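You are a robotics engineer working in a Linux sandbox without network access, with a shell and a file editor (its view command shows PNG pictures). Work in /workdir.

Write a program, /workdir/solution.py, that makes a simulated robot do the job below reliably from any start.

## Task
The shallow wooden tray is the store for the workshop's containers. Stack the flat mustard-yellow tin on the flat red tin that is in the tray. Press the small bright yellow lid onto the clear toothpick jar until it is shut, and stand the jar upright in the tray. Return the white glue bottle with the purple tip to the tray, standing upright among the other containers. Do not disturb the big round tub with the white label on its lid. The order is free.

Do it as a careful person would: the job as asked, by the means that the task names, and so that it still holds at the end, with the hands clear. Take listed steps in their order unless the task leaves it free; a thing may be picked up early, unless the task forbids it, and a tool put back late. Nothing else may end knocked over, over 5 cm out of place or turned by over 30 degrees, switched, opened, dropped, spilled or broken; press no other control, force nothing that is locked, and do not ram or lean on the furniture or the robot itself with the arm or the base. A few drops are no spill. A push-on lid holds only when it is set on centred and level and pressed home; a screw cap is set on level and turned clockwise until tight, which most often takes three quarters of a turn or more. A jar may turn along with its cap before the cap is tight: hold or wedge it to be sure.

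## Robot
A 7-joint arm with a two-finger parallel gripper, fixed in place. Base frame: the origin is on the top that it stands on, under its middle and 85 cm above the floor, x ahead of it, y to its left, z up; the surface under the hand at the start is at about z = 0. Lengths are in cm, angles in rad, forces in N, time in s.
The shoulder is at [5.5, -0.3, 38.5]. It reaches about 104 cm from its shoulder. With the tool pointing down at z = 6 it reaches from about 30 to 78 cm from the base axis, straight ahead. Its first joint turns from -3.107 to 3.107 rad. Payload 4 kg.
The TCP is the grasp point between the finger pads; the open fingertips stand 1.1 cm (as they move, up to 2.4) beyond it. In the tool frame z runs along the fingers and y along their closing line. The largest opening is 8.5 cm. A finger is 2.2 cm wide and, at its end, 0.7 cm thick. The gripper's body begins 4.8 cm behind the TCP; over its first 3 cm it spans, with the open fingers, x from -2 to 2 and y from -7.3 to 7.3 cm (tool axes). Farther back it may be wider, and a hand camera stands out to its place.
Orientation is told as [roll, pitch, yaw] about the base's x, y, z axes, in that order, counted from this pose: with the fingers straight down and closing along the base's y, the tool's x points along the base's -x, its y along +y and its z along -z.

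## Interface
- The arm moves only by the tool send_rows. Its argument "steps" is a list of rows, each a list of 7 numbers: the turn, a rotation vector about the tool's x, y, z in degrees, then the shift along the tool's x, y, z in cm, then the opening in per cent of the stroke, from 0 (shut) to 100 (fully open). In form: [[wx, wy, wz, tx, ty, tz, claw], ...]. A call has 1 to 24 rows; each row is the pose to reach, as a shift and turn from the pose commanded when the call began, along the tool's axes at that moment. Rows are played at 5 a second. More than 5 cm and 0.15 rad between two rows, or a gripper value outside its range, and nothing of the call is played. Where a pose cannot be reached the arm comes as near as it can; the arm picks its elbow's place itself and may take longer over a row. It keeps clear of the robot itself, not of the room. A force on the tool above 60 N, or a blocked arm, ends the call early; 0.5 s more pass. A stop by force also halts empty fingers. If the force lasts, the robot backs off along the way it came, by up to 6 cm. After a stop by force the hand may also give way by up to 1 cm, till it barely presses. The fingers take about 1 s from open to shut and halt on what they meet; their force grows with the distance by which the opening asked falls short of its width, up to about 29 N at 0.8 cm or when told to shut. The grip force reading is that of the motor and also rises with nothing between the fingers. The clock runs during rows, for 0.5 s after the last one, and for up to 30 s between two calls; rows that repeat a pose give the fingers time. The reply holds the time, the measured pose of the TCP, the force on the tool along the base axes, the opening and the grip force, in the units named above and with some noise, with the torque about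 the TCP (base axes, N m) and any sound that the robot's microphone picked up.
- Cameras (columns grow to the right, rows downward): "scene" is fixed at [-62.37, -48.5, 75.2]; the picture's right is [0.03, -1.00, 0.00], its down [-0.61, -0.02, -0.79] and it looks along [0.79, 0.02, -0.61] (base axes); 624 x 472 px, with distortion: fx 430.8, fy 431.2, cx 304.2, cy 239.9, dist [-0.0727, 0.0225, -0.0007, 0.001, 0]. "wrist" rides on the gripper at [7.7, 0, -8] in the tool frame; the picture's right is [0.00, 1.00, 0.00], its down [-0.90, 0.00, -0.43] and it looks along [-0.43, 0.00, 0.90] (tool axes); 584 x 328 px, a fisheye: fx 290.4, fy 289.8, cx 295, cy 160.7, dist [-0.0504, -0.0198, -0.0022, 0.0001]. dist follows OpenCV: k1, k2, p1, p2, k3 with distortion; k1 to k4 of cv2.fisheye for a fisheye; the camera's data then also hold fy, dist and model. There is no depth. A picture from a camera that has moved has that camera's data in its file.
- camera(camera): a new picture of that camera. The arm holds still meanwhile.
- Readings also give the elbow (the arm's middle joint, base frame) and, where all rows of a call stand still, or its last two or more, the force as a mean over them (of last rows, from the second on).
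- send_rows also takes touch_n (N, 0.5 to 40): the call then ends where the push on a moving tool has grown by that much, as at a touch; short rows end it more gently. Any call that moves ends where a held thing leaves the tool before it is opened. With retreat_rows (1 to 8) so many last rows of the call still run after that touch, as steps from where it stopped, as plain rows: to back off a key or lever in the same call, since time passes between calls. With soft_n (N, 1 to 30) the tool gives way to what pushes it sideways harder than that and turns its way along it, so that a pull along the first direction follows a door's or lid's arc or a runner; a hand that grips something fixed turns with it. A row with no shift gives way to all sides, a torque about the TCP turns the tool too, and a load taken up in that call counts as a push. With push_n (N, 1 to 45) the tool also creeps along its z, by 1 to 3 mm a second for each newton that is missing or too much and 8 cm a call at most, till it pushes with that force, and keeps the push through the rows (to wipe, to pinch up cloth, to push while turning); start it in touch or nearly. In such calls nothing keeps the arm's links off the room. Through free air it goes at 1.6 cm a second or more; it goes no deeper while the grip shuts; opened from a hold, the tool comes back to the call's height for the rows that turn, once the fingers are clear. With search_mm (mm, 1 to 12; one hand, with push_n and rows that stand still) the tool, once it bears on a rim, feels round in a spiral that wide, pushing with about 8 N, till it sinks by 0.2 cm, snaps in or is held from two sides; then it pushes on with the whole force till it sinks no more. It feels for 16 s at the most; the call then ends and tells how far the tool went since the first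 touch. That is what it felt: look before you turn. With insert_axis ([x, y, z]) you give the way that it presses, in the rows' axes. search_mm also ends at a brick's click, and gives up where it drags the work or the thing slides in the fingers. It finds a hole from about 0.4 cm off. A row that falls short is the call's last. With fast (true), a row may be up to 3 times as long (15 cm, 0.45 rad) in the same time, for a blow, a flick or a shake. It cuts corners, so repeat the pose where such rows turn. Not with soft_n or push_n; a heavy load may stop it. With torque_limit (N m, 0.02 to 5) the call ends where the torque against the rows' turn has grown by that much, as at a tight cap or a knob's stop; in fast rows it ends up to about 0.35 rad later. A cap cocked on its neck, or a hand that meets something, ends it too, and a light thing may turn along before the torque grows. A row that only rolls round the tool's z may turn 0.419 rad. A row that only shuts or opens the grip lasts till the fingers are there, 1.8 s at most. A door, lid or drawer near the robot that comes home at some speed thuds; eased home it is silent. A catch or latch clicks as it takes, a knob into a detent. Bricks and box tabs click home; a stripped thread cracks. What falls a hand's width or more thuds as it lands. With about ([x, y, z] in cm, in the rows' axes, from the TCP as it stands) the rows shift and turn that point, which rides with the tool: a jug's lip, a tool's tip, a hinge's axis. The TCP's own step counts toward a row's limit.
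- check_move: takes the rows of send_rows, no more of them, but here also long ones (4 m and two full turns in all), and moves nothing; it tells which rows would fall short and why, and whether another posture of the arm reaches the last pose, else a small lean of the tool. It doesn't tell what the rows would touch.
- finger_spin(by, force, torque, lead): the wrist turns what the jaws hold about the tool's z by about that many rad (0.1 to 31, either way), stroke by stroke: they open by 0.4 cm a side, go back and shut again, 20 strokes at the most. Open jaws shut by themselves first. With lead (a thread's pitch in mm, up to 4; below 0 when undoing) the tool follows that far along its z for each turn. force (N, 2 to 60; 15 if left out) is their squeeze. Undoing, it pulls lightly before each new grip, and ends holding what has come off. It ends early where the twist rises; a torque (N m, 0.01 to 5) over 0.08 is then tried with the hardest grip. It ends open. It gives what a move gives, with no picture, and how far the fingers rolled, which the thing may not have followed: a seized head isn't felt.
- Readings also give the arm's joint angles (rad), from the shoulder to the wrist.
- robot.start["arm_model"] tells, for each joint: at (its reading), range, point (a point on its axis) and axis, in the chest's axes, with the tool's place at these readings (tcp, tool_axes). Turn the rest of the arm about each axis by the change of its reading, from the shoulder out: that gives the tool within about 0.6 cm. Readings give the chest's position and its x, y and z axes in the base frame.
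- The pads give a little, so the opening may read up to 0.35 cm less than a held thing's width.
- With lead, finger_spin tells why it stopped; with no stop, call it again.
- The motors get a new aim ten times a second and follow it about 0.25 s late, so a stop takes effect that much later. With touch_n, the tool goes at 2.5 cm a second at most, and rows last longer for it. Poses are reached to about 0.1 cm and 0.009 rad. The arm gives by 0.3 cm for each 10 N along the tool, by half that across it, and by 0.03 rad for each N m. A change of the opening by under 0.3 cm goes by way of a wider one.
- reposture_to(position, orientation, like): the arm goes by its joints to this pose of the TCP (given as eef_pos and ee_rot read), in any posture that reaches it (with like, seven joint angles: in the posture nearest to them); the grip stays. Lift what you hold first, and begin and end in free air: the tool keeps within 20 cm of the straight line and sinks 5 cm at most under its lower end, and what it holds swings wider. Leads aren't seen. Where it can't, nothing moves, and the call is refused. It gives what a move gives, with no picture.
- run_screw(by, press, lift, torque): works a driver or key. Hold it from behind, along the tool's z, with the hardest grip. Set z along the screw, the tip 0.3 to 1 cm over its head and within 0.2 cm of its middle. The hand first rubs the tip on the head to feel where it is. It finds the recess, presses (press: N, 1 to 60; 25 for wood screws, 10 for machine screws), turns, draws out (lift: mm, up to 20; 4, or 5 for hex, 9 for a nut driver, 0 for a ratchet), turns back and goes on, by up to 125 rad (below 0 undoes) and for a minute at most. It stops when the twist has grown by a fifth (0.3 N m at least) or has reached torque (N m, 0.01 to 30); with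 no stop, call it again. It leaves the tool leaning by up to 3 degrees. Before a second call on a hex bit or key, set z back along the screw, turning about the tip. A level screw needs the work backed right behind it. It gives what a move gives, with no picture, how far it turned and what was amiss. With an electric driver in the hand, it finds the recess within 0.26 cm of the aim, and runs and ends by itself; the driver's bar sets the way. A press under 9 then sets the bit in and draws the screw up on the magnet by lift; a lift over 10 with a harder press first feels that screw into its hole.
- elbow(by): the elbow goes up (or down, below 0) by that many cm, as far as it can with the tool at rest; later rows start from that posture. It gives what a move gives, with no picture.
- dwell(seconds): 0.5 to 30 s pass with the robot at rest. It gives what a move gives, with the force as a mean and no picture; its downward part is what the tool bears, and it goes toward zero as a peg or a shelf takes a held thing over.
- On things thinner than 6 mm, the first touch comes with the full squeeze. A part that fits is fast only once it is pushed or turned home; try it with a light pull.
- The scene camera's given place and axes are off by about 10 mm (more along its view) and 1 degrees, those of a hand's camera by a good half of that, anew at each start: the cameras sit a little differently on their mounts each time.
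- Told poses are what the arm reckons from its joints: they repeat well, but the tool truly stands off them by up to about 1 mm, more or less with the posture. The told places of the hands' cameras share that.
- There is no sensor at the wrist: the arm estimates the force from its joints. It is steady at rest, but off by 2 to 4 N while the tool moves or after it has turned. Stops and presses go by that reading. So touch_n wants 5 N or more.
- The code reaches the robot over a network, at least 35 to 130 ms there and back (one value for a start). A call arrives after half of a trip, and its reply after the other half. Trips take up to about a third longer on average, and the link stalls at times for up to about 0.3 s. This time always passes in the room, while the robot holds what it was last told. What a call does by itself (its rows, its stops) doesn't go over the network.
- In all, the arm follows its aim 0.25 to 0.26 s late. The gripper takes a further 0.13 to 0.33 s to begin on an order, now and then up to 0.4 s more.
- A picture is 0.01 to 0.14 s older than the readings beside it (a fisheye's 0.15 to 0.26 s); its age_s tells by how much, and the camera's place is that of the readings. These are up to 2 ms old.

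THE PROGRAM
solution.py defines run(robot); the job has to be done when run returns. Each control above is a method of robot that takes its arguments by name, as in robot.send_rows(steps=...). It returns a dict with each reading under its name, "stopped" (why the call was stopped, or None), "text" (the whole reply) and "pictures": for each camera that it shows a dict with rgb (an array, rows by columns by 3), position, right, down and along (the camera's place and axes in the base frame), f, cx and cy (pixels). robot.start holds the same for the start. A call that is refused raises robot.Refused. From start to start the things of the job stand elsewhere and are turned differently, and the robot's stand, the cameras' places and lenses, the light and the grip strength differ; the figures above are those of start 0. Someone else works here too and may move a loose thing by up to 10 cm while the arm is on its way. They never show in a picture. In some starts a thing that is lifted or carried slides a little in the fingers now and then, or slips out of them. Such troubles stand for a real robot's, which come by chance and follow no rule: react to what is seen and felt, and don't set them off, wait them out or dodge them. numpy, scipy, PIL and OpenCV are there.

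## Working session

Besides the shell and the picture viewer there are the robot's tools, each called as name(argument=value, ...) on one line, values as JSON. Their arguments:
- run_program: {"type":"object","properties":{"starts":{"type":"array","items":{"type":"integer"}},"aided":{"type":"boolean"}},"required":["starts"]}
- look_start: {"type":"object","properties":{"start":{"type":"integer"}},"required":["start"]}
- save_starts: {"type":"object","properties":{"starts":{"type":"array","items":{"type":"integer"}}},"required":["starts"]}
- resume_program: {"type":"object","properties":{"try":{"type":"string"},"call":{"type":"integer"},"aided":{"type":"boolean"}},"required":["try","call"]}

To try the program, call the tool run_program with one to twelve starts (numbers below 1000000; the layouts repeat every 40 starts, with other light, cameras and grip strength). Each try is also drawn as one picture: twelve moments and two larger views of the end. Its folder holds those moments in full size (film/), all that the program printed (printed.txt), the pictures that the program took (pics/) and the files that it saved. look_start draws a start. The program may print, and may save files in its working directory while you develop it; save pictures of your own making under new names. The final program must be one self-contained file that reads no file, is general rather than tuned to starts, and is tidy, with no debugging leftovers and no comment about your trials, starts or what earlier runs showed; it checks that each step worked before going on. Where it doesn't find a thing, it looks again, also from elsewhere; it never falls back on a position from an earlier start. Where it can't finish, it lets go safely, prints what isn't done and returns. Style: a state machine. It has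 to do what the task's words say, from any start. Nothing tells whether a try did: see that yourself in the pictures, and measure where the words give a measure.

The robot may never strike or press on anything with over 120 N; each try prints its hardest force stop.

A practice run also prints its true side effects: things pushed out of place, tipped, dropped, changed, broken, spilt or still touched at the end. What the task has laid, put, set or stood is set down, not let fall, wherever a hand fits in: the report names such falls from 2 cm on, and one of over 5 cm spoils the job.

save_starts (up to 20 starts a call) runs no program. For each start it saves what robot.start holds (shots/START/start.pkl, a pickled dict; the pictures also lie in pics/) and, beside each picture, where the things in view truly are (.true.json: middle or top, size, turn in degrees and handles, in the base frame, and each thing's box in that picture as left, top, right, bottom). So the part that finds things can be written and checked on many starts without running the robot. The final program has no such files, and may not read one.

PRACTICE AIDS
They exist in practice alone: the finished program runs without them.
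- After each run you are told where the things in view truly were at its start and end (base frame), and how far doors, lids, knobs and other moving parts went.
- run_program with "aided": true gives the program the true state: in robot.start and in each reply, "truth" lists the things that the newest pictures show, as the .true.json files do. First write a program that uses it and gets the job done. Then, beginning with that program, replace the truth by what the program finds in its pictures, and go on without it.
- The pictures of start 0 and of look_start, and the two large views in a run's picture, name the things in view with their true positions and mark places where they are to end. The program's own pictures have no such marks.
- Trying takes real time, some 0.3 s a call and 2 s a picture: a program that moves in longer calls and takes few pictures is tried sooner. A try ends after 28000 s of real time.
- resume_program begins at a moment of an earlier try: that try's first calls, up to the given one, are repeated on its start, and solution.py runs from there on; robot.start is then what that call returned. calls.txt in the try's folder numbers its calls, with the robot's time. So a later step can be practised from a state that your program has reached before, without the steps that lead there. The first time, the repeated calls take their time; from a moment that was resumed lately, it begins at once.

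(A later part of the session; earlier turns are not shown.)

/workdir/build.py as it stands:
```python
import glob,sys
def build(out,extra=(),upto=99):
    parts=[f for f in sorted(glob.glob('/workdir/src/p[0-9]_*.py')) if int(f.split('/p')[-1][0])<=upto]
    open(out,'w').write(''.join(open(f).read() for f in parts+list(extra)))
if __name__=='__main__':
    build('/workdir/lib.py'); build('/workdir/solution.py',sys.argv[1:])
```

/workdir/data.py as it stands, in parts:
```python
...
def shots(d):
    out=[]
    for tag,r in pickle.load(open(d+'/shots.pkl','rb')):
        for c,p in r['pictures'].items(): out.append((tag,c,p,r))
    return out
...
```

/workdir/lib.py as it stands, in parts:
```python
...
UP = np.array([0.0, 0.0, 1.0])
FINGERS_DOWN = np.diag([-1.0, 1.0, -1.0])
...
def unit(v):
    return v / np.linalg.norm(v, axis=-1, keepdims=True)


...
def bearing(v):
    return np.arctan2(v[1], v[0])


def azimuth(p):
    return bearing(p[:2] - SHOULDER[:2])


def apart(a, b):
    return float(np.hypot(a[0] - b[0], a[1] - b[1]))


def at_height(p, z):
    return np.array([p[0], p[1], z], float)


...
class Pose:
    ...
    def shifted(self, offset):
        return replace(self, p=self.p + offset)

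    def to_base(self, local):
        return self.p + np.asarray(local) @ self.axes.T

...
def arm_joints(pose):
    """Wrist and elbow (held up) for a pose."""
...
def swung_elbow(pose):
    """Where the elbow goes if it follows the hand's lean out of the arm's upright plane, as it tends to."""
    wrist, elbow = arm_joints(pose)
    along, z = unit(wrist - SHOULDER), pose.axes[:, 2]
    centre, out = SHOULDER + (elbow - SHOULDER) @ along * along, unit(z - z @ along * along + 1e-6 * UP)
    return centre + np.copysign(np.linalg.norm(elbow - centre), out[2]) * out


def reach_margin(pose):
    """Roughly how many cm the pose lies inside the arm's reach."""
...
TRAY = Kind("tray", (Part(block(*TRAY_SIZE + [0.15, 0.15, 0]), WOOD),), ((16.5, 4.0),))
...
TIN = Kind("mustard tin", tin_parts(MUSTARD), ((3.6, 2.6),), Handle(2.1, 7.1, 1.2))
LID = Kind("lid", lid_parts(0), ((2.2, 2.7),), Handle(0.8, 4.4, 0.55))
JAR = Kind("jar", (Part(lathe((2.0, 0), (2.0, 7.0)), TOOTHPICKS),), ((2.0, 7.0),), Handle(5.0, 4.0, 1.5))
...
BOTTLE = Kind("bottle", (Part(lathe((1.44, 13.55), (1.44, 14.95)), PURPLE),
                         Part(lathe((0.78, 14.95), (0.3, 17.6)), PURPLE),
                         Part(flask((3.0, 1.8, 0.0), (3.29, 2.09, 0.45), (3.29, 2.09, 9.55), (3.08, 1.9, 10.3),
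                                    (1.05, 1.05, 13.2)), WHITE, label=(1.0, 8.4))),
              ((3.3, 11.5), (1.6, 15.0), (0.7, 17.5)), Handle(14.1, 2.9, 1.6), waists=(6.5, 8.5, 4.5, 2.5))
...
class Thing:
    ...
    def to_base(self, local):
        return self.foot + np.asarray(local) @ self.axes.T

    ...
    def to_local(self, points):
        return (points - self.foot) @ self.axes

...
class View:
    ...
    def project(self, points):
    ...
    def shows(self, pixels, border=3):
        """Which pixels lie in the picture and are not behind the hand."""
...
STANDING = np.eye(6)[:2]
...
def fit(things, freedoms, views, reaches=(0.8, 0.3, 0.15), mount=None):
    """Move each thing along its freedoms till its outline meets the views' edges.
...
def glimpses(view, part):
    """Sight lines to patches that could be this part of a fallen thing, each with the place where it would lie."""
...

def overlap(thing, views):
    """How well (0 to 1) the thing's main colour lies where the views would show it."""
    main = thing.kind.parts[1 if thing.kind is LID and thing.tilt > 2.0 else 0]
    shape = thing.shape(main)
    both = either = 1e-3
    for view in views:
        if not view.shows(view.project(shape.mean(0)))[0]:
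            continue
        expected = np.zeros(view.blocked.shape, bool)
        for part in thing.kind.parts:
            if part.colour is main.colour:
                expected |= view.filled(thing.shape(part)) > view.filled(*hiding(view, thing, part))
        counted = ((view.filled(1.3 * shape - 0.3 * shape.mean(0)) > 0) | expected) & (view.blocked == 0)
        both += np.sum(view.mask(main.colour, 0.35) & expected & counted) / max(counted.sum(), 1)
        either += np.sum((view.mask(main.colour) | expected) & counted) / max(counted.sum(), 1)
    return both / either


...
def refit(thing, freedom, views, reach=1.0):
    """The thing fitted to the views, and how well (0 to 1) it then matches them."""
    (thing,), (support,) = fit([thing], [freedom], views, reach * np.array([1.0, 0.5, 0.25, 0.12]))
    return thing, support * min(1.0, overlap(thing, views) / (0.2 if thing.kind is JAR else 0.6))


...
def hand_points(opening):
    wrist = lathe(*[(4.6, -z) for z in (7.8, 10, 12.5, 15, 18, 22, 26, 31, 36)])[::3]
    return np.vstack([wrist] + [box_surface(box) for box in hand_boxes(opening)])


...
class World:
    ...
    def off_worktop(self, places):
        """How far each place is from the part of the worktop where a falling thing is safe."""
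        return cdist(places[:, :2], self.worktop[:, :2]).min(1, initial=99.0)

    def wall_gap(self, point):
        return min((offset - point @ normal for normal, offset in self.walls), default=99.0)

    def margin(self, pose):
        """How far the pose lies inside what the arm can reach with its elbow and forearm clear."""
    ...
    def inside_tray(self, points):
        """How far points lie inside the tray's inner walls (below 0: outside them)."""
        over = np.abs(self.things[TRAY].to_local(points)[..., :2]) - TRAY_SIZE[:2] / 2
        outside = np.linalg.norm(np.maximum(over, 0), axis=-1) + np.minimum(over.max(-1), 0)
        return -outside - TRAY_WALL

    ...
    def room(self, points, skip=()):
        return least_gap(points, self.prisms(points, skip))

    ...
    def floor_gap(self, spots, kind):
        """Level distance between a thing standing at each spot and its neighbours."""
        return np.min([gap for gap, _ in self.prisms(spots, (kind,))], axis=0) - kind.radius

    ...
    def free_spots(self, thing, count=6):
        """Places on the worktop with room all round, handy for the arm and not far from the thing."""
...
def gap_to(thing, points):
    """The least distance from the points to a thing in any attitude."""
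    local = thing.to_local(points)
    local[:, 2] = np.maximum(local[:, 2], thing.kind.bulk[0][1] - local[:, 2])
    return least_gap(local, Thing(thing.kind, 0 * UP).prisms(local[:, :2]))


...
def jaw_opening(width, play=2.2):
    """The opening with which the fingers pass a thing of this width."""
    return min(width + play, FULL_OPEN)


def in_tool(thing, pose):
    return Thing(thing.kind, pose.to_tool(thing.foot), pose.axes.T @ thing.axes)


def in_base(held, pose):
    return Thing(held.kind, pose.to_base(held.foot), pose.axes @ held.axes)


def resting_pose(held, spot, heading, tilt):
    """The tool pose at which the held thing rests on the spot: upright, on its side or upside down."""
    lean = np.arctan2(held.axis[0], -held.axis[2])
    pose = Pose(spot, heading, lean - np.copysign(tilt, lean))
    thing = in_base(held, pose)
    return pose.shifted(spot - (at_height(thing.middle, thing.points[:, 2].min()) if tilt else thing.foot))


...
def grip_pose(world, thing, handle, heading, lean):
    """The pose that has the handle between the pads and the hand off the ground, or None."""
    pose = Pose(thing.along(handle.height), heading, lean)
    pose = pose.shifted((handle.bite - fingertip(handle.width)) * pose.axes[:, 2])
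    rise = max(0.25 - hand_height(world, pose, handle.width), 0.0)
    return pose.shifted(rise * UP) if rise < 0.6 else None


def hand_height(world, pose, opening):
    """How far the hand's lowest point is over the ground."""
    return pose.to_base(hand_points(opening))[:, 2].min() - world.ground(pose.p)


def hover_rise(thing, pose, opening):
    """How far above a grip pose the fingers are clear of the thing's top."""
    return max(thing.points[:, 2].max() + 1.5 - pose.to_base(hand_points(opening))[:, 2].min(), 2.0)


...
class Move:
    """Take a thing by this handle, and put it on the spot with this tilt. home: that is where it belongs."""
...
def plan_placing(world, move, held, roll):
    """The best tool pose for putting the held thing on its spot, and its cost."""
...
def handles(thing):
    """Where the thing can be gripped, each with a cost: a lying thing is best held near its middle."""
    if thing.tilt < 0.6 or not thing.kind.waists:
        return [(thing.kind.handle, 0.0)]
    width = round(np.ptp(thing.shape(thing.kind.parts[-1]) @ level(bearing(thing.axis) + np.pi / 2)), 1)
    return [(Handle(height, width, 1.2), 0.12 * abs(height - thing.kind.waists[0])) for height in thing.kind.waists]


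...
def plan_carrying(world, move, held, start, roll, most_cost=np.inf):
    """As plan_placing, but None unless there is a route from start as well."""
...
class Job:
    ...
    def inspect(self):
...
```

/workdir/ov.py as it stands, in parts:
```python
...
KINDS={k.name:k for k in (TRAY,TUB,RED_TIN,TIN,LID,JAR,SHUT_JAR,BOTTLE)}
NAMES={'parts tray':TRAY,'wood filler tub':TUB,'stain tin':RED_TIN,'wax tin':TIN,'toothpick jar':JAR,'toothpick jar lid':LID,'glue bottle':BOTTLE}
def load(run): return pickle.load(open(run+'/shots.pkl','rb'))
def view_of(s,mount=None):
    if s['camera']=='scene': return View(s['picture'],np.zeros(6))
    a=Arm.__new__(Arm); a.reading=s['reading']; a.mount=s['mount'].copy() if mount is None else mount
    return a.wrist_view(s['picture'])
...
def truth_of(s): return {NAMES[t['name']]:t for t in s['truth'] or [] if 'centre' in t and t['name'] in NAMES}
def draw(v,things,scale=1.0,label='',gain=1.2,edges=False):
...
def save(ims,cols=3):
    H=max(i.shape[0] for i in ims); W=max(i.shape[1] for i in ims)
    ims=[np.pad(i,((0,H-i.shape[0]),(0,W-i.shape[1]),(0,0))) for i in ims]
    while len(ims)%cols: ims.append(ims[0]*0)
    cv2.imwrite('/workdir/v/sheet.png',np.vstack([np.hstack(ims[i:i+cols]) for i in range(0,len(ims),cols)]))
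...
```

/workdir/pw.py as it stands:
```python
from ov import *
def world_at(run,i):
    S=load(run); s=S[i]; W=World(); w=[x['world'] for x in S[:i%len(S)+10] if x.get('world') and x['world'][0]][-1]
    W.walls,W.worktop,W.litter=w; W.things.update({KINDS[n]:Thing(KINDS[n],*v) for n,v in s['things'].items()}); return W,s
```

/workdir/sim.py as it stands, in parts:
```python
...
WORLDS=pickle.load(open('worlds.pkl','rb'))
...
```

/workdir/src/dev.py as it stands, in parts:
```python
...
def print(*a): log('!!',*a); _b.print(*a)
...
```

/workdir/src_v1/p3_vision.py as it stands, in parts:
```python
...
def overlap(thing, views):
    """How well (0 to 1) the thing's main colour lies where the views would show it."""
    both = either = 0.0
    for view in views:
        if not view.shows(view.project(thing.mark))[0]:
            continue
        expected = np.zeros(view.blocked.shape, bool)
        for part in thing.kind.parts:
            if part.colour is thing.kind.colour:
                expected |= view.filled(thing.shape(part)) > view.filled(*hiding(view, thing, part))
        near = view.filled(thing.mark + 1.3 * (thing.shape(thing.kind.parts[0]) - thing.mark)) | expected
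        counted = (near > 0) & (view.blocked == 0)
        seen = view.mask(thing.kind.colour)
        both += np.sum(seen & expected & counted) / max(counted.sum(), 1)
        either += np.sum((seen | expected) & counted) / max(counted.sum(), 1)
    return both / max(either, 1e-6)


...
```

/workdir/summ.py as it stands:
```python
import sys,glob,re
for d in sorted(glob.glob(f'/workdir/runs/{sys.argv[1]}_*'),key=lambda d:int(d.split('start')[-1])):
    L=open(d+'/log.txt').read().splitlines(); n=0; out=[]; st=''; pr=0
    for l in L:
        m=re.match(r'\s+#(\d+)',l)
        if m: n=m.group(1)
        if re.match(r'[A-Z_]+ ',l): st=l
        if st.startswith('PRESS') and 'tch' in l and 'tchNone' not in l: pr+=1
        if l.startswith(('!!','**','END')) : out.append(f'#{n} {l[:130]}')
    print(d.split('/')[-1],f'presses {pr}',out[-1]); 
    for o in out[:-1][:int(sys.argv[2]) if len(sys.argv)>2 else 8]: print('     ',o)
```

```bash
cd /workdir && python build.py && cat > t14.py <<'E'
from sim import *
for n,(th,walls,wt,lit) in WORLDS.items():
    W=World(); W.worktop=wt; T={KINDS[k]:Thing(KINDS[k],*v) for k,v in th.items()}
    print(n,len(wt),*[f"{k.name[:4]}:{W.off_worktop(t.foot[None])[0]:.0f}" for k,t in T.items() if k in (TIN,LID,JAR,BOTTLE)],'tray',T[TRAY].foot[:2].round(),'bottle',T[BOTTLE].foot[:2].round(), 'minr',np.linalg.norm(wt[:,:2],axis=1).min().round(),'az',np.degrees([np.arctan2(wt[:,1],wt[:,0]).min(),np.arctan2(wt[:,1],wt[:,0]).max()]).round())
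E
python t14.py
```

```text
13 1012 must:1 lid:1 jar:1 bott:5 tray [ 37. -34.] bottle [ 36. -58.] minr 1.0 az [-173.  180.]
2 942 must:1 lid:1 jar:1 bott:1 tray [  7. -50.] bottle [ 12. -88.] minr 1.0 az [-179.  168.]
5 959 must:1 lid:1 jar:1 bott:9 tray [ 40. -30.] bottle [ 39. -51.] minr 0.0 az [-178.  172.]
40 882 must:1 lid:1 jar:1 bott:1 tray [ 12. -50.] bottle [ 10. -95.] minr 0.0 az [-179.  169.]
41 894 must:1 lid:1 jar:1 bott:1 tray [  7. -45.] bottle [ 11. -76.] minr 1.0 az [-173.  174.]
43 971 must:1 lid:1 jar:1 bott:1 tray [  7. -45.] bottle [ 11. -90.] minr 1.0 az [-173.  175.]
44 1026 must:1 lid:1 jar:0 bott:4 tray [ 40. -30.] bottle [ 58. -72.] minr 1.0 az [-178.  172.]
47 953 must:1 lid:1 jar:1 bott:9 tray [ 40. -30.] bottle [ 56. -66.] minr 0.0 az [-178.  172.]
48 878 must:1 lid:1 jar:1 bott:1 tray [ 12. -50.] bottle [  7. -67.] minr 0.0 az [-163.  178.]
49 907 must:1 lid:1 jar:1 bott:0 tray [  7. -45.] bottle [ 17. -79.] minr 1.0 az [-173.  175.]
50 921 must:1 lid:1 jar:1 bott:1 tray [  7. -45.] bottle [  0. -62.] minr 1.0 az [-174.  173.]
51 1009 must:1 lid:1 jar:1 bott:1 tray [ 37. -34.] bottle [ 65. -55.] minr 1.0 az [-173.  179.]
52 1039 must:1 lid:1 jar:0 bott:1 tray [ 41. -30.] bottle [ 55. -62.] minr 1.0 az [-178.  172.]
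54 909 must:1 lid:1 jar:0 bott:9 tray [ 40. -31.] bottle [ 52. -62.] minr 1.0 az [-177.  173.]
55 907 must:1 lid:1 jar:1 bott:1 tray [ 12. -50.] bottle [  4. -75.] minr 0.0 az [-179.  169.]
56 943 must:1 lid:1 jar:0 bott:1 tray [  7. -45.] bottle [ 14. -82.] minr 1.0 az [-174.  173.]
57 911 must:1 lid:1 jar:1 bott:1 tray [  7. -50.] bottle [ 12. -84.] minr 1.0 az [-180.  167.]
58 852 must:1 lid:1 jar:1 bott:6 tray [ 12. -50.] bottle [  0. -86.] minr 0.0 az [-180.  166.]
59 848 must:1 lid:1 jar:1 bott:3 tray [ 12. -50.] bottle [ 30. -78.] minr 0.0 az [-179.  169.]
60 936 must:1 lid:1 jar:1 bott:2 tray [ 40. -30.] bottle [ 54. -66.] minr 1.0 az [-178.  171.]
67 954 must:1 lid:1 jar:1 bott:9 tray [ 40. -30.] bottle [ 74. -65.] minr 0.0 az [-179.  172.]
68 980 must:1 lid:1 jar:1 bott:5 tray [ 40. -30.] bottle [ 61. -73.] minr 0.0 az [-178.  172.]
73 1004 must:1 lid:1 jar:1 bott:8 tray [ 40. -30.] bottle [ 48. -67.] minr 1.0 az [-179.  171.]
78 937 must:1 lid:1 jar:1 bott:3 tray [  7. -50.] bottle [ 10. -99.] minr 1.0 az [-180.  168.]
80 922 must:1 lid:1 jar:1 bott:1 tray [ 12. -50.] bottle [ 11. -95.] minr 0.0 az [-179.  167.]
86 886 must:1 lid:1 jar:1 bott:1 tray [ 12. -50.] bottle [ 11. -84.] minr 0.0 az [-162.  180.]
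```

```bash
cd /workdir && cat > t15.py <<'E'
from ov import *
import glob,os
n=0
for d in sorted(glob.glob('runs/0*')):
    if not os.path.exists(d+'/shots.pkl'): continue
    try: S=load(d)
    except Exception as e: continue
    n+=1; first={}; done=set()
    st=d.split('start')[-1]
    for i,s in enumerate(S):
        for t in s.get('truth') or []:
            if 'centre' not in t: continue
            k=t['name']; c=np.array(t['centre'])
            if k in done: continue
            if k in first and np.linalg.norm(c-first[k])>1.0:
                print(d,i,s['state'],s['subject'],k,first[k],c); done.add(k)
            first.setdefault(k,c)
        if s['state']=='grasp':
            for nm,kk in NAMES.items():
                if kk.name==s['subject'] or (s['subject']=='shut jar' and kk is JAR): done.add(nm)
print(n)
E
python t15.py; ls shots | wc -l
```

```text
40Traceback (most recent call last):
  File "/workdir/t15.py", line 18, in <module>
    if s['state']=='grasp':
       ~^^^^^^^^^
KeyError: 'state'
```

```bash
cd /workdir && sed -i "s/if s\['state'\]=='grasp'/if s.get('state')=='grasp'/; s/s\['state'\],s\['subject'\],k/s.get('state'),s.get('subject'),k/" t15.py && python t15.py 2>&1 | tail -40
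```

```text
runs/003_start0 3 None None toothpick [ 20.7 -29.4   3.5] [ 20.5 -27.2   3.6]
runs/003_start0 3 None None pickup spring [ 24.3 -51.7   0.6] [ 23.2 -55.2   0.6]
runs/004_start2 3 None None pickup spring [ 18.2 -55.2   0.6] [ 19.3 -51.7   0.6]
runs/004_start2 6 None None toothpick [ 14.7 -28.3   3.5] [ 15.5 -27.2   3.6]
runs/005_start2 0 None None toothpick [ 14.7 -28.3   3.5] [ 15.5 -27.2   3.6]
runs/005_start2 2 None None wax tin [  0.  -28.    1.2] [  0.  -28.   13.1]
runs/005_start2 2 None None wax tin lid [  0.  -28.    2.2] [  0.  -28.   14.1]
runs/005_start2 3 None None pickup spring [ 19.3 -51.7   0.6] [ 18.2 -55.2   0.6]
runs/005_start2 9 None None toothpick jar lid [ 17.  -73.    1.4] [ 17.1 -73.   14.8]
runs/005_start2 17 None None toothpick jar [ 16.  -28.    3.5] [ 16. -28.   7.]
Traceback (most recent call last):
  File "/workdir/t15.py", line 11, in <module>
    for t in s.get('truth') or []:
             ^^^^^
AttributeError: 'tuple' object has no attribute 'get'
```

```bash
cd /workdir && sed -i "s/    n+=1; first={}/    if not S or not isinstance(S[0],dict) or int(d[5:8])<10: continue\n    n+=1; first={}/; s/if k in done: continue/if k in done or k not in NAMES: continue/" t15.py && python t15.py 2>&1 | tail -40
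```

```text
runs/016_start54 29 find bottle toothpick jar [31.1 -8.5  3.5] [30.1 -5.7  3.5]
runs/016_start57 14 inspect shut jar toothpick jar [ 16.  -28.    3.5] [ 16.6 -28.9   3.5]
75
```

```bash
cd /workdir && grep -n "\*\* moved" -B22 -A4 runs/016_start54/log.txt | sed 's/ q\[[^]]*\]//' | cut -c1-170
```

```text
87-   #73 t152 n3 tchNone p[ 50.22 -46.93  14.03] l-0.00 r1.51 F[0.9, 0.0, 1.4] w5.12  
88-   #74 t158 n24 tchNone p[ 50.37 -59.31  28.56] l0.20 r-0.00 F[-0.6, 0.5, 0.1] w5.12  
89-   #75 t159 n3 tchNone p[ 50.25 -59.37  28.6 ] l0.20 r0.00 F[-0.8, 0.1, 0.9] w5.12  
90-   #76 pic25 [51.5, -61.6, 8.8] tilt 0
91-      rec bottle 1 (array([ 51.49, -61.77,   0.  ]), 0.0, 0.97)
92-   #77 t161 n6 tchNone p[ 51.32 -61.58  21.33] l0.20 r0.01 F[-1.5, 0.1, 0.9] w5.12  
93-   #78 pic26 [51.5, -61.6, 8.8] tilt 0
94-      rec bottle 1 (array([ 51.4 , -61.66,   0.  ]), 0.0, 0.82)
95-   #79 t162 n3 tchNone p[ 51.29 -61.49  21.38] l0.20 r0.01 F[-0.7, -0.5, 1.1] w5.12  
96-   #80 t166 n14 tch8.0 p[ 51.26 -61.48  14.81] l0.20 r0.01 F[-0.8, 0.2, -0.5] w5.12  
97-  = bottle [ 51.4  -61.66   0.  ] tilt0.00 err[-0.1  -0.06]
98-GRASP bottle
99-   #81 pic27 [51.5, -61.6, 8.8] tilt 0
100-   #82 t168 n3 tchNone p[ 51.29 -61.46  14.77] l0.20 r0.00 F[-0.6, -0.6, -0.8] w2.91  
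101-   #84 pic28 [51.5, -61.6, 8.8] tilt 0
102-   #85 t171 n6 tchNone p[ 51.31 -61.46  16.76] l0.20 r0.00 F[0.9, 0.1, -3.1] w2.91  
103-   #86 t176 n24 tchNone p[ 48.35 -31.24  19.19] l-0.13 r0.17 F[2.3, 0.2, -3.3] w2.91  
104-   #87 t180 n15 tchNone p[ 39.66 -18.71  17.28] l-0.28 r0.25 F[1.6, 0.2, -2.7] w2.91  
105-   #88 t182 n3 tchNone p[ 39.66 -18.72  17.31] l-0.28 r0.25 F[0.4, 0.3, -1.2] w5.15  
106-   #90 t187 n6 tchNone p[ 39.65 -18.69  23.34] l-0.28 r0.25 F[2.0, -0.6, -1.5] w5.15  
107-   #91 t190 n11 tchNone p[ 44.13 -21.15  29.92] l-0.00 r0.00 F[0.3, 0.9, 0.3] w5.15  
108-   #92 pic29 [34.4, -16.7, 4.1] tilt 75
109:** moved jar [31.1, -8.5, 3.5] [30.1, -5.7, 3.5] 0
110-DROP bottle True -0.48 {'name': 'glue bottle', 'centre': [34.4, -16.7, 4.1], 'size': [6.6, 4.2, 17.5], 'yaw': 45.0, 'tilt': 75, 'foot_top_z': [-0.2, 8.5]}
111-   #93 t192 n8 tchNone p[ 35.56 -14.87  20.7 ] l0.00 r0.20 F[1.1, 0.8, -0.3] w5.15  
112-   #94 pic30 [34.4, -16.7, 4.1] tilt 75
113-   #95 t197 n22 tchNone p[ 34.99 -14.05  16.97] l0.00 r-1.22 F[2.2, 1.9, -0.7] w5.15  
```

```bash
cd /workdir && for r in 011 015 017 018 019; do python summ.py $r 6 2>/dev/null | cut -c1-140; done | grep -v "presses" | head -70; cat rt.py
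```

```text
      #53 !! carry: stopped in row 8: the held thing left the tool; the commanded pose is now the measured one
      #116 !! grasp: the arm fell short of a pose
      #117 !! carry: the arm fell short of a pose
      #139 !! carry: stopped in row 16: the held thing left the tool; the commanded pose is now the measured one
      #159 ** true slide bottle [-0.04  0.02  0.74] tilt 1
      #159 !! The bottle has slid by 0.5 cm in the fingers.
      #28 !! carry: stopped in row 6: the held thing left the tool; the commanded pose is now the measured one
      #119 ** true slide bottle [-0.03  0.05  0.23] tilt 1
      #52 !! carry: stopped in row 13: the held thing left the tool; the commanded pose is now the measured one
      #138 ** true slide bottle [-0.22  0.03  0.24] tilt 1
      #2 !! survey: a move was refused: row 2 steps farther than a row can; nothing moved
      #4 !! survey: a move was refused: row 2 steps farther than a row can; nothing moved
      #6 !! survey: a move was refused: row 2 steps farther than a row can; nothing moved
      #8 !! survey: a move was refused: row 2 steps farther than a row can; nothing moved
      #10 !! survey: a move was refused: row 2 steps farther than a row can; nothing moved
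      #12 !! survey: a move was refused: row 2 steps farther than a row can; nothing moved
      #100 ** true slide bottle [-0.    0.06  0.22] tilt 0
      #75 !! press: the lid does not go onto the jar
      #77 ** true slide lid [ 0.25 -0.03 -0.03] tilt 17
      #77 !! The lid has slid by 0.3 cm in the fingers.
      #80 ** true slide lid [ 0.22 -0.16 -0.03] tilt 9
      #80 !! The lid has slid by 0.2 cm in the fingers.
      #82 ** true slide lid [ 0.18 -0.15 -0.03] tilt 26
      #63 !! press: the lid does not go onto the jar
      #18 !! The jar stands 1 cm from where it was.
      #103 !! set_down: the bottle did not touch down at the expected height
      #105 !! The bottle has slid by 1.3 cm in the fingers.
      #127 !! carry: stopped in row 10: the held thing left the tool; the commanded pose is now the measured one
      #37 !! The jar stands 1 cm from where it was.
      #28 !! carry: stopped in row 6: the held thing left the tool; the commanded pose is now the measured one
      #71 !! carry: stopped in row 11: the held thing left the tool; the commanded pose is now the measured one
      #139 !! carry: stopped in row 24: the held thing left the tool; the commanded pose is now the measured one
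      #141 !! recover: stopped in row 1: the held thing left the tool; the commanded pose is now the measured one
      #103 !! carry: the bottle is not seen in the fingers as it was
      #106 !! inspect: stopped in row 4: the held thing left the tool; the commanded pose is now the measured one
      #110 ** moved mustard tin [42.1, -22.4, 4.2] [42.6, -20.0, 4.2] 0
      #110 ** moved red tin [42.1, -22.3, 1.6] [42.1, -21.7, 1.6] 0
      #110 ** moved jar [43.6, -34.5, 3.9] [43.5, -34.8, 3.9] 0
      #110 ** moved lid [43.6, -34.5, 7.9] [43.5, -34.8, 7.9] 0
      #99 !! carry: stopped in row 24: the held thing left the tool; the commanded pose is now the measured one
      #28 !! carry: stopped in row 8: the held thing left the tool; the commanded pose is now the measured one
      #47 !! carry: stopped in row 5: the held thing left the tool; the commanded pose is now the measured one
      #139 !! carry: stopped in row 2: the held thing left the tool; the commanded pose is now the measured one
      #28 !! carry: stopped in row 9: the held thing left the tool; the commanded pose is now the measured one
      #71 !! carry: stopped in row 15: the held thing left the tool; the commanded pose is now the measured one
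      #27 !! grasp: stopped in row 6: the held thing left the tool; the commanded pose is now the measured one
      #80 !! carry: stopped in row 11: the held thing left the tool; the commanded pose is now the measured one
      #110 !! The lid has slid by 0.8 cm in the fingers.
      #110 !! carry: the lid needs a fresh grip
      #114 !! The lid has slid by 0.3 cm in the fingers.
      #116 !! The lid has slid by 0.1 cm in the fingers.
      #62 !! The lid has slid by 0.4 cm in the fingers.
      #62 !! carry: the lid needs a fresh grip
      #64 !! The lid has slid by 0.1 cm in the fingers.
      #148 !! grasp: stopped in row 6: the held thing left the tool; the commanded pose is now the measured one
      #111 !! The bottle has slid by 2.2 cm in the fingers.
      #111 !! carry: the bottle needs a fresh grip
      #57 !! carry: stopped in row 8: the held thing left the tool; the commanded pose is now the measured one
      #148 ** true slide bottle [0.08 0.41 2.18] tilt 6
      #148 !! The bottle has slid by 2.2 cm in the fingers.
      #148 !! carry: the bottle needs a fresh grip
      #150 ** true slide bottle [0.14 0.34 2.2 ] tilt 4
      #152 ** true slide bottle [0.31 0.08 3.03] tilt 0
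      #111 ** true slide bottle [-1.65 -0.01  1.61] tilt 0
      #113 ** true slide bottle [-2.76  0.06  2.64] tilt 0
      #113 !! carry: the bottle has left the fingers
      #116 ** true slide bottle [0.   0.05 0.44] tilt 1
      #116 !! The bottle has slid by 0.4 cm in the fingers.
      #118 ** true slide bottle [-0.02  0.03  0.39] tilt 0
      #43 !! The bottle stands 2 cm from where it was.
from sim import *
for name in ('0','2','4','5','13','18','20','27','33','9'):
    if name not in WORLDS and int(name) not in WORLDS: continue
    j=MockJob(name if name in WORLDS else int(name),0); H=[]
    f=j.arm.follow
    def g(poses,touch=None):
        if j.held and j.move.kind is LID: H.extend([j.things[TRAY].to_local(in_base(j.held,p).foot) for p in poses])
        return f(poses,touch)
    j.arm.follow=g; j.run(); H=np.array(H); sg=np.sign(j.things[TRAY].to_local(j.things[RED_TIN].foot)[0]); H[:,:2]*=sg
    print(name,np.round(j.things[TRAY].foot[:2]),' '.join(f'{a:.0f},{b:.0f},{c:.0f}' for a,b,c in H[4:60:4]))
```

```bash
cd /workdir && cat > t16.py <<'E'
from ov import *
S=load('runs/021_start125'); ims=[]
for i,s in enumerate(S):
    T=truth_of(s).get(LID)
    if T and T['tilt']>150 and not s['held']:
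        v=view_of(s); c=np.array(T['centre']); d=np.linalg.norm(c-v.origin)
        if d<27 and v.shows(v.project(c),20)[0] and len(ims)<24 and s['state']!='grasp':
            t=Thing(LID,at_height(c,2.7),FINGERS_DOWN); t2,m=refit(t,STANDING,[v],0.4)
            (_,),(sup,)=fit([t2],[STANDING],[v],(0.1,))
            x,y=v.project(c)[0].astype(int); im=draw(v,[],3.0,gain=1.6); im2=draw(v,[t2],3.0,gain=1.6)
            crop=lambda im:np.pad(im,((150,150),(150,150),(0,0)))[3*y+30:3*y+270,3*x+30:3*x+270].copy()
            a=crop(im if len(ims)%2 else im2); cv2.putText(a,f'{i} m{m:.2f} s{sup:.2f} o{overlap(t2,[v]):.2f}',(2,15),0,0.5,(0,0,255),1); ims.append(a); print(i,s['state'],round(d),(t2.foot-c)[:2],round(m,2))
save(ims[:18],6)
E
python t16.py
```

```text
45 inspect 26 [0.09 0.1 ] 0.66
50 approach 24 [0.1  0.09] 0.16
53 inspect 26 [0.17 0.03] 0.44
54 inspect 21 [0.16 0.06] 0.68
55 approach 24 [0.12 0.12] 0.2
72 approach 24 [0.06 0.05] 0.64
73 approach 14 [0.18 0.15] 0.92
82 inspect 25 [0.14 0.05] 0.65
83 inspect 21 [0.12 0.01] 0.64
87 approach 24 [0.12 0.14] 0.26
89 inspect 26 [0.07 0.03] 0.14
90 inspect 22 [0.1  0.06] 0.53
91 inspect 21 [ 0.14 -0.07] 0.57
```

View /workdir/v/sheet.png

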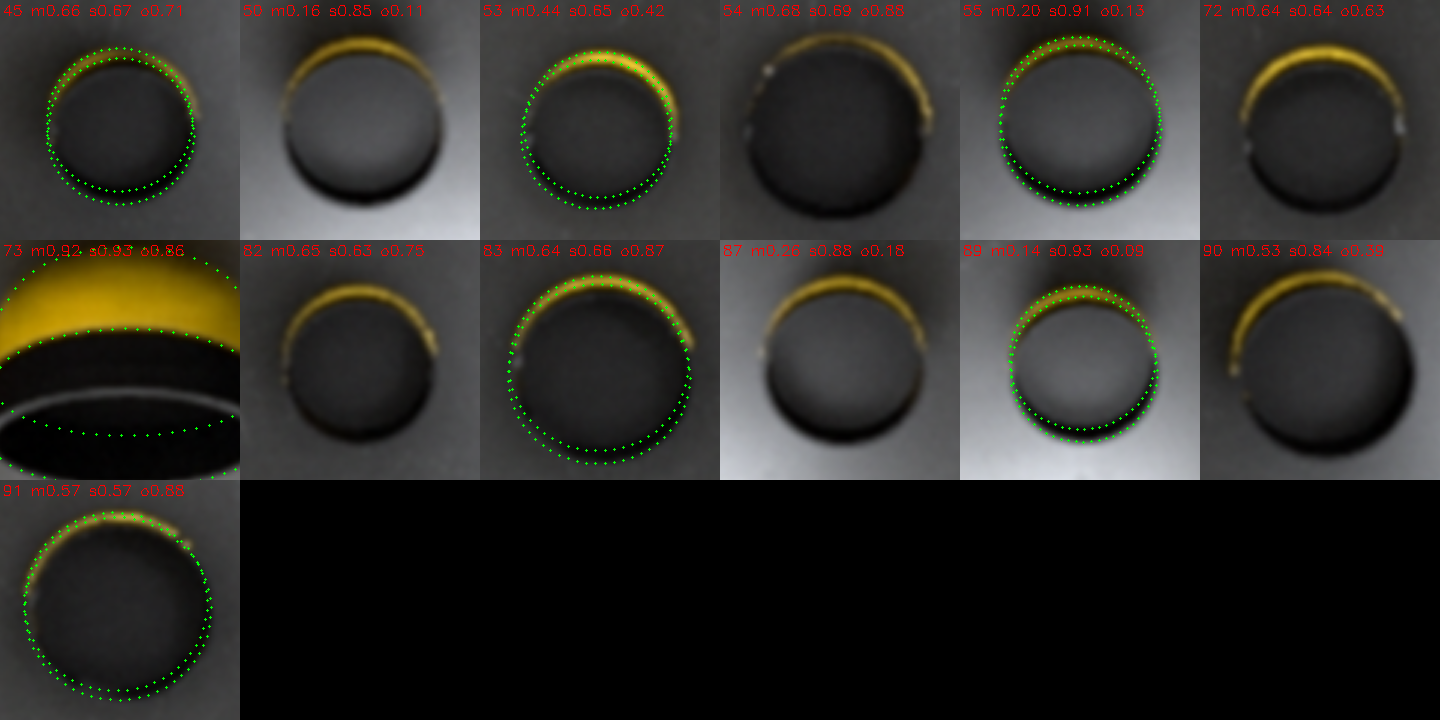

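```bash
cd /workdir && cat > t17.py <<'E'
from ov import *
import lib,inspect
src=inspect.getsource(lib.overlap).replace("thing.kind.parts[1 if thing.kind is LID and thing.tilt > 2.0 else 0]","thing.kind.parts[0]").replace("def overlap","def overlap0"); exec(src)
import glob
for d in sorted(glob.glob('runs/02[01]*')):
  S=load(d)
  for i,s in enumerate(S):
    T=truth_of(s).get(LID)
    if T and T['tilt']>150 and not s['held']:
        v=view_of(s); c=np.array(T['centre']); dd=np.linalg.norm(c-v.origin)
        if dd<50 and v.shows(v.project(c),20)[0] and s['state']!='grasp':
            t=Thing(LID,at_height(c,2.7),FINGERS_DOWN); t2,m=refit(t,STANDING,[v],0.4)
            (_,),(sup,)=fit([t2],[STANDING],[v],(0.1,))
            g=[min([apart(p,c) for _,p in glimpses(v,part)],default=99)<3 for part in LID.clues]
            print(d[5:],i,s['state'][:4],round(dd),'slant %.2f'%np.arccos(-unit(c-v.origin)[2]),'sup %.2f black %.2f yellow %.2f'%(sup,overlap(t2,[v]),overlap0(t2,[v])),g)
E
python t17.py | sort -k6 -n | awk 'NR%2==0' | head -50
```

```text
021_start116 219 insp 41 slant 0.08 sup 0.51 black 0.78 yellow 0.06 [False, True]
021_start125 81 insp 40 slant 0.11 sup 0.41 black 0.67 yellow 0.04 [False, True]
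020_start113 132 insp 20 slant 0.13 sup 0.61 black 0.32 yellow 0.23 [False, False]
020_start117 98 insp 38 slant 0.13 sup 0.55 black 0.76 yellow 0.10 [False, True]
020_start113 86 insp 20 slant 0.14 sup 0.62 black 0.35 yellow 0.22 [False, False]
020_start117 84 insp 38 slant 0.14 sup 0.63 black 0.72 yellow 0.16 [False, False]
021_start116 118 insp 25 slant 0.15 sup 0.63 black 0.81 yellow 0.05 [False, True]
021_start116 163 insp 41 slant 0.15 sup 0.61 black 0.84 yellow 0.18 [False, True]
021_start116 244 insp 25 slant 0.15 sup 0.56 black 0.84 yellow 0.22 [False, True]
020_start113 149 insp 20 slant 0.16 sup 0.64 black 0.42 yellow 0.16 [False, False]
021_start116 188 insp 25 slant 0.16 sup 0.64 black 0.79 yellow 0.11 [False, True]
021_start123 174 insp 24 slant 0.16 sup 0.58 black 0.81 yellow 0.23 [False, True]
020_start113 130 insp 25 slant 0.17 sup 0.57 black 0.86 yellow 0.48 [True, True]
021_start116 177 insp 25 slant 0.17 sup 0.62 black 0.81 yellow 0.33 [False, True]
021_start123 116 insp 25 slant 0.17 sup 0.56 black 0.76 yellow 0.21 [False, True]
021_start123 196 insp 25 slant 0.17 sup 0.61 black 0.75 yellow 0.13 [True, True]
021_start123 105 insp 25 slant 0.18 sup 0.64 black 0.77 yellow 0.21 [True, True]
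021_start123 59 insp 25 slant 0.18 sup 0.59 black 0.76 yellow 0.24 [True, True]
021_start125 91 insp 21 slant 0.18 sup 0.57 black 0.88 yellow 0.53 [True, True]
020_start113 135 insp 41 slant 0.19 sup 0.62 black 0.11 yellow 0.04 [False, False]
020_start113 169 insp 41 slant 0.19 sup 0.67 black 0.19 yellow 0.04 [False, False]
020_start117 158 insp 36 slant 0.19 sup 0.56 black 0.62 yellow 0.11 [True, False]
021_start123 185 insp 25 slant 0.19 sup 0.61 black 0.78 yellow 0.19 [False, True]
021_start123 72 insp 25 slant 0.20 sup 0.55 black 0.74 yellow 0.24 [True, True]
021_start116 91 insp 21 slant 0.21 sup 0.69 black 0.72 yellow 0.48 [True, True]
020_start113 165 insp 20 slant 0.22 sup 0.53 black 0.82 yellow 0.46 [True, True]
020_start117 107 insp 39 slant 0.22 sup 0.70 black 0.75 yellow 0.03 [False, False]
020_start117 137 insp 20 slant 0.22 sup 0.78 black 0.77 yellow 0.28 [True, False]
020_start117 160 insp 32 slant 0.22 sup 0.71 black 0.61 yellow 0.06 [False, False]
020_start117 93 insp 39 slant 0.22 sup 0.73 black 0.73 yellow 0.06 [False, False]
020_start113 148 insp 20 slant 0.23 sup 0.63 black 0.72 yellow 0.54 [True, True]
020_start117 103 insp 20 slant 0.23 sup 0.83 black 0.75 yellow 0.23 [True, False]
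020_start117 75 insp 20 slant 0.23 sup 0.92 black 0.69 yellow 0.31 [True, False]
021_start116 235 insp 21 slant 0.23 sup 0.81 black 0.76 yellow 0.35 [True, True]
020_start113 147 insp 25 slant 0.24 sup 0.57 black 0.63 yellow 0.43 [True, True]
021_start116 245 insp 21 slant 0.24 sup 0.82 black 0.65 yellow 0.41 [True, True]
021_start116 119 insp 22 slant 0.25 sup 0.73 black 0.68 yellow 0.46 [True, False]
021_start116 201 insp 22 slant 0.25 sup 0.87 black 0.79 yellow 0.42 [True, True]
021_start123 73 insp 21 slant 0.25 sup 0.57 black 0.87 yellow 0.48 [True, True]
020_start113 112 insp 41 slant 0.26 sup 0.72 black 0.05 yellow 0.13 [True, False]
021_start116 156 insp 22 slant 0.26 sup 0.71 black 0.74 yellow 0.56 [True, True]
021_start123 106 insp 21 slant 0.26 sup 0.58 black 0.84 yellow 0.50 [True, True]
021_start123 84 insp 21 slant 0.26 sup 0.60 black 0.79 yellow 0.48 [True, True]
020_start113 85 insp 20 slant 0.27 sup 0.63 black 0.83 yellow 0.50 [True, True]
021_start123 186 insp 21 slant 0.27 sup 0.59 black 0.83 yellow 0.43 [True, True]
020_start117 119 insp 20 slant 0.28 sup 0.78 black 0.74 yellow 0.57 [True, False]
021_start123 128 insp 21 slant 0.28 sup 0.58 black 0.80 yellow 0.49 [True, True]
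021_start116 165 insp 21 slant 0.29 sup 0.87 black 0.83 yellow 0.58 [True, True]
021_start123 141 insp 21 slant 0.29 sup 0.64 black 0.81 yellow 0.51 [True, True]
021_start123 175 insp 21 slant 0.29 sup 0.59 black 0.83 yellow 0.51 [True, True]
```

```bash
cd /workdir && python t17.py > t17.out; awk '{b=int($6*10); n[b]++; s[b]+=$8; k[b]+=$10; y[b]+=$12; if($12<ym[b]||n[b]==1)ym[b]=$12; g[b]+=($0~/True/)} END{for(b=0;b<15;b++) if(n[b]) printf "slant %.1f n%d sup %.2f black %.2f yellow %.2f (min %.2f) glimpsed %.2f\n",b/10,n[b],s[b]/n[b],k[b]/n[b],y[b]/n[b],ym[b],g[b]/n[b]}' t17.out
```

```text
slant 0.0 n2 sup 0.47 black 0.59 yellow 0.07 (min 0.06) glimpsed 1.00
slant 0.1 n44 sup 0.59 black 0.66 yellow 0.19 (min 0.03) glimpsed 0.75
slant 0.2 n58 sup 0.69 black 0.68 yellow 0.37 (min 0.03) glimpsed 0.86
slant 0.3 n57 sup 0.77 black 0.58 yellow 0.50 (min 0.05) glimpsed 0.98
slant 0.4 n30 sup 0.71 black 0.78 yellow 0.64 (min 0.18) glimpsed 1.00
slant 0.5 n18 sup 0.74 black 0.71 yellow 0.68 (min 0.46) glimpsed 1.00
slant 0.6 n27 sup 0.73 black 0.67 yellow 0.70 (min 0.41) glimpsed 1.00
slant 0.7 n8 sup 0.79 black 0.89 yellow 0.73 (min 0.24) glimpsed 1.00
slant 0.8 n5 sup 0.79 black 0.80 yellow 0.83 (min 0.78) glimpsed 1.00
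slant 0.9 n1 sup 0.20 black 0.05 yellow 0.01 (min 0.01) glimpsed 0.00
slant 1.1 n27 sup 0.86 black 0.89 yellow 0.76 (min 0.72) glimpsed 1.00
```

```bash
cd /workdir && cat > t18.py <<'E'
from pw import *
W,s=world_at('runs/021_start112',-1); b=W.things[BOTTLE]
print(b.foot,b.axis,b.tilt,'tray',W.things[TRAY].foot,'walls',W.walls,{k.name:t.foot for k,t in W.things.items()})
print('spots',np.array(W.free_spots(b))[:,:2].round().tolist())
h=handles(b)[0][0]
for lean in (0,-.3,.3,-.5,.5):
  for side in (0,np.pi):
    g=grip_pose(W,b,h,bearing(b.axis)+side,lean)
    if g is None or W.margin(g)<0: continue
    held=in_tool(b,g); ok=[];ok2=[]
    for p in W.worktop[::3]:
        if W.inside_tray(p)>0 or W.floor_gap(p[None],BOTTLE)[0]<3: continue
        m=Move(BOTTLE,h,jaw_opening(h.width),p,0.0,False,g); f,c=plan_placing(W,m,held,g.roll)
        if f:
            ok.append(p[:2].round().tolist())
            if plan_carrying(W,m,held,g.shifted(2*UP),g.roll)[0]: ok2.append(ok[-1])
    print(lean,round(g.roll,2),'place lean',round(resting_pose(held,0*UP+[50,0,0],0,0).lean,2),'room',W.room(g.to_base(hand_points(6.7)),(BOTTLE,)).round(2),len(ok),len(ok2),ok[:12],ok2[:8])
E
python t18.py
```

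```text
[ 57.68 -35.74   3.29] [ 0.73 -0.68  0.03] 1.539647071407029 tray [ 40.29 -30.29   0.  ] walls [(array([0.71, 0.71, 0.  ]), np.float64(38.59465839996603))] {'tray': array([ 40.29, -30.29,   0.  ]), 'tub': array([ 33.89, -33.22,   0.4 ]), 'red tin': array([ 42.13, -22.26,   0.4 ]), 'mustard tin': array([ 42.09, -22.12,   3.  ]), 'bottle': array([ 57.68, -35.74,   3.29]), 'shut jar': array([ 43.49, -34.4 ,   0.4 ])}
spots [[60.0, -42.0], [64.0, -36.0], [54.0, -48.0], [48.0, -54.0], [64.0, -22.0], [68.0, -42.0]]
0 -0.13 place lean 1.54 room 10.7 0 0 [] []
0.3 -0.13 place lean 1.84 room 7.79 0 0 [] []
0.5 -0.13 place lean 2.04 room 5.9 0 0 [] []
```

```bash
cd /workdir && cat >> t18.py <<'E'
g=grip_pose(W,b,h,bearing(b.axis),0); held=in_tool(b,g)
L=W.things[TRAY].to_local(W.worktop); print(L.min(0),L.max(0), W.things[TRAY].axes)
for p in ([60,-42,0],[54,-48,0],[48,-54,0],[64,-50,0],[70,-60,0]):
  p=np.array(p,float)
  for r in (-.87,-.4,0,.4,.87):
    q=resting_pose(held,p,azimuth(p)+r,0.0); w,e=arm_joints(q); e2=swung_elbow(q)
    rise=hover_rise(in_base(held,q),q,6.7)
    print(p[:2],r,'reach %.1f %.1f'%(reach_margin(q),reach_margin(q.shifted(rise*UP))),'walls %.0f %.0f'%(W.wall_gap(e),W.wall_gap(e2)),'e2z %.0f'%e2[2],'fore %.1f'%W.room(np.linspace(w,[e,e2],7)[1:4].reshape(-1,3)),'room %.1f'%W.room(q.to_base(hand_points(6.7)),(BOTTLE,)),'rise %.1f'%rise,'gap %.2f'%gap_to(held,hand_points(6.7)),'hh %.1f'%hand_height(W,q,4.5))
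E
python t18.py | tail -30
```

```text
0.3 -0.13 place lean 1.84 room 7.79 0 0 [] []
0.5 -0.13 place lean 2.04 room 5.9 0 0 [] []
[-18.08 -52.4    0.  ] [25.45 69.35  0.  ] [[ 0.7  -0.71  0.  ]
 [ 0.71  0.7   0.  ]
 [ 0.    0.    1.  ]]
[ 60. -42.] -0.87 reach 9.8 10.2 walls 11 32 e2z 21 fore 5.3 room -2.6 rise 17.8 gap 0.06 hh 1.3
[ 60. -42.] -0.4 reach 7.6 9.6 walls 17 39 e2z 30 fore 5.8 room -1.0 rise 17.8 gap 0.06 hh 1.3
[ 60. -42.] 0 reach 4.6 7.2 walls 29 29 e2z 38 fore 5.4 room -1.5 rise 17.8 gap 0.06 hh 1.3
[ 60. -42.] 0.4 reach 7.6 9.6 walls 42 20 e2z 30 fore 1.5 room -5.4 rise 17.8 gap 0.06 hh 1.3
[ 60. -42.] 0.87 reach 9.8 10.2 walls 49 27 e2z 21 fore 2.6 room -0.3 rise 17.8 gap 0.06 hh 1.3
[ 54. -48.] -0.87 reach 9.7 10.1 walls 15 37 e2z 21 fore 6.8 room -0.4 rise 17.8 gap 0.06 hh 1.3
[ 54. -48.] -0.4 reach 7.4 9.4 walls 21 44 e2z 30 fore 5.6 room -2.3 rise 17.8 gap 0.06 hh 1.3
[ 54. -48.] 0 reach 4.2 6.9 walls 34 34 e2z 38 fore 3.2 room -4.3 rise 17.8 gap 0.06 hh 1.3
[ 54. -48.] 0.4 reach 7.4 9.4 walls 47 25 e2z 30 fore 1.7 room -3.8 rise 17.8 gap 0.06 hh 1.3
[ 54. -48.] 0.87 reach 9.7 10.1 walls 54 32 e2z 21 fore 4.9 room 0.2 rise 17.8 gap 0.06 hh 1.3
[ 48. -54.] -0.87 reach 9.8 10.2 walls 20 41 e2z 21 fore 5.9 room 0.0 rise 17.8 gap 0.06 hh 1.3
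[ 48. -54.] -0.4 reach 7.6 9.6 walls 27 49 e2z 30 fore 2.8 room -2.5 rise 17.8 gap 0.06 hh 1.3
[ 48. -54.] 0 reach 4.6 7.2 walls 40 40 e2z 38 fore 3.0 room -4.0 rise 17.8 gap 0.06 hh 1.3
[ 48. -54.] 0.4 reach 7.6 9.6 walls 52 30 e2z 30 fore 5.5 room -0.4 rise 17.8 gap 0.06 hh 1.3
[ 48. -54.] 0.87 reach 9.8 10.2 walls 58 37 e2z 21 fore 8.3 room 0.9 rise 17.8 gap 0.06 hh 1.3
[ 64. -50.] -0.87 reach 4.5 10.5 walls 15 29 e2z 22 fore 7.4 room -1.0 rise 17.8 gap 0.06 hh 1.3
[ 64. -50.] -0.4 reach 11.6 13.3 walls 21 40 e2z 30 fore 5.7 room -0.4 rise 17.8 gap 0.06 hh 1.3
[ 64. -50.] 0 reach 9.8 12.3 walls 31 31 e2z 39 fore 3.2 room -2.8 rise 17.8 gap 0.06 hh 1.3
[ 64. -50.] 0.4 reach 11.6 13.3 walls 42 23 e2z 30 fore 1.5 room -3.0 rise 17.8 gap 0.06 hh 1.3
[ 64. -50.] 0.87 reach 4.5 10.5 walls 48 34 e2z 22 fore 5.3 room 4.0 rise 17.8 gap 0.06 hh 1.3
[ 70. -60.] -0.87 reach -4.9 0.4 walls 19 19 e2z 21 fore 9.7 room 0.9 rise 17.8 gap 0.06 hh 1.3
[ 70. -60.] -0.4 reach 5.8 12.0 walls 24 37 e2z 27 fore 5.5 room -0.2 rise 17.8 gap 0.06 hh 1.3
[ 70. -60.] 0 reach 9.2 15.7 walls 33 33 e2z 36 fore 2.9 room -1.6 rise 17.8 gap 0.06 hh 1.3
[ 70. -60.] 0.4 reach 5.8 12.0 walls 42 29 e2z 27 fore 5.6 room -0.1 rise 17.8 gap 0.06 hh 1.3
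[ 70. -60.] 0.87 reach -4.9 0.4 walls 47 47 e2z 21 fore 11.9 room 13.0 rise 17.8 gap 0.06 hh 1.3
```

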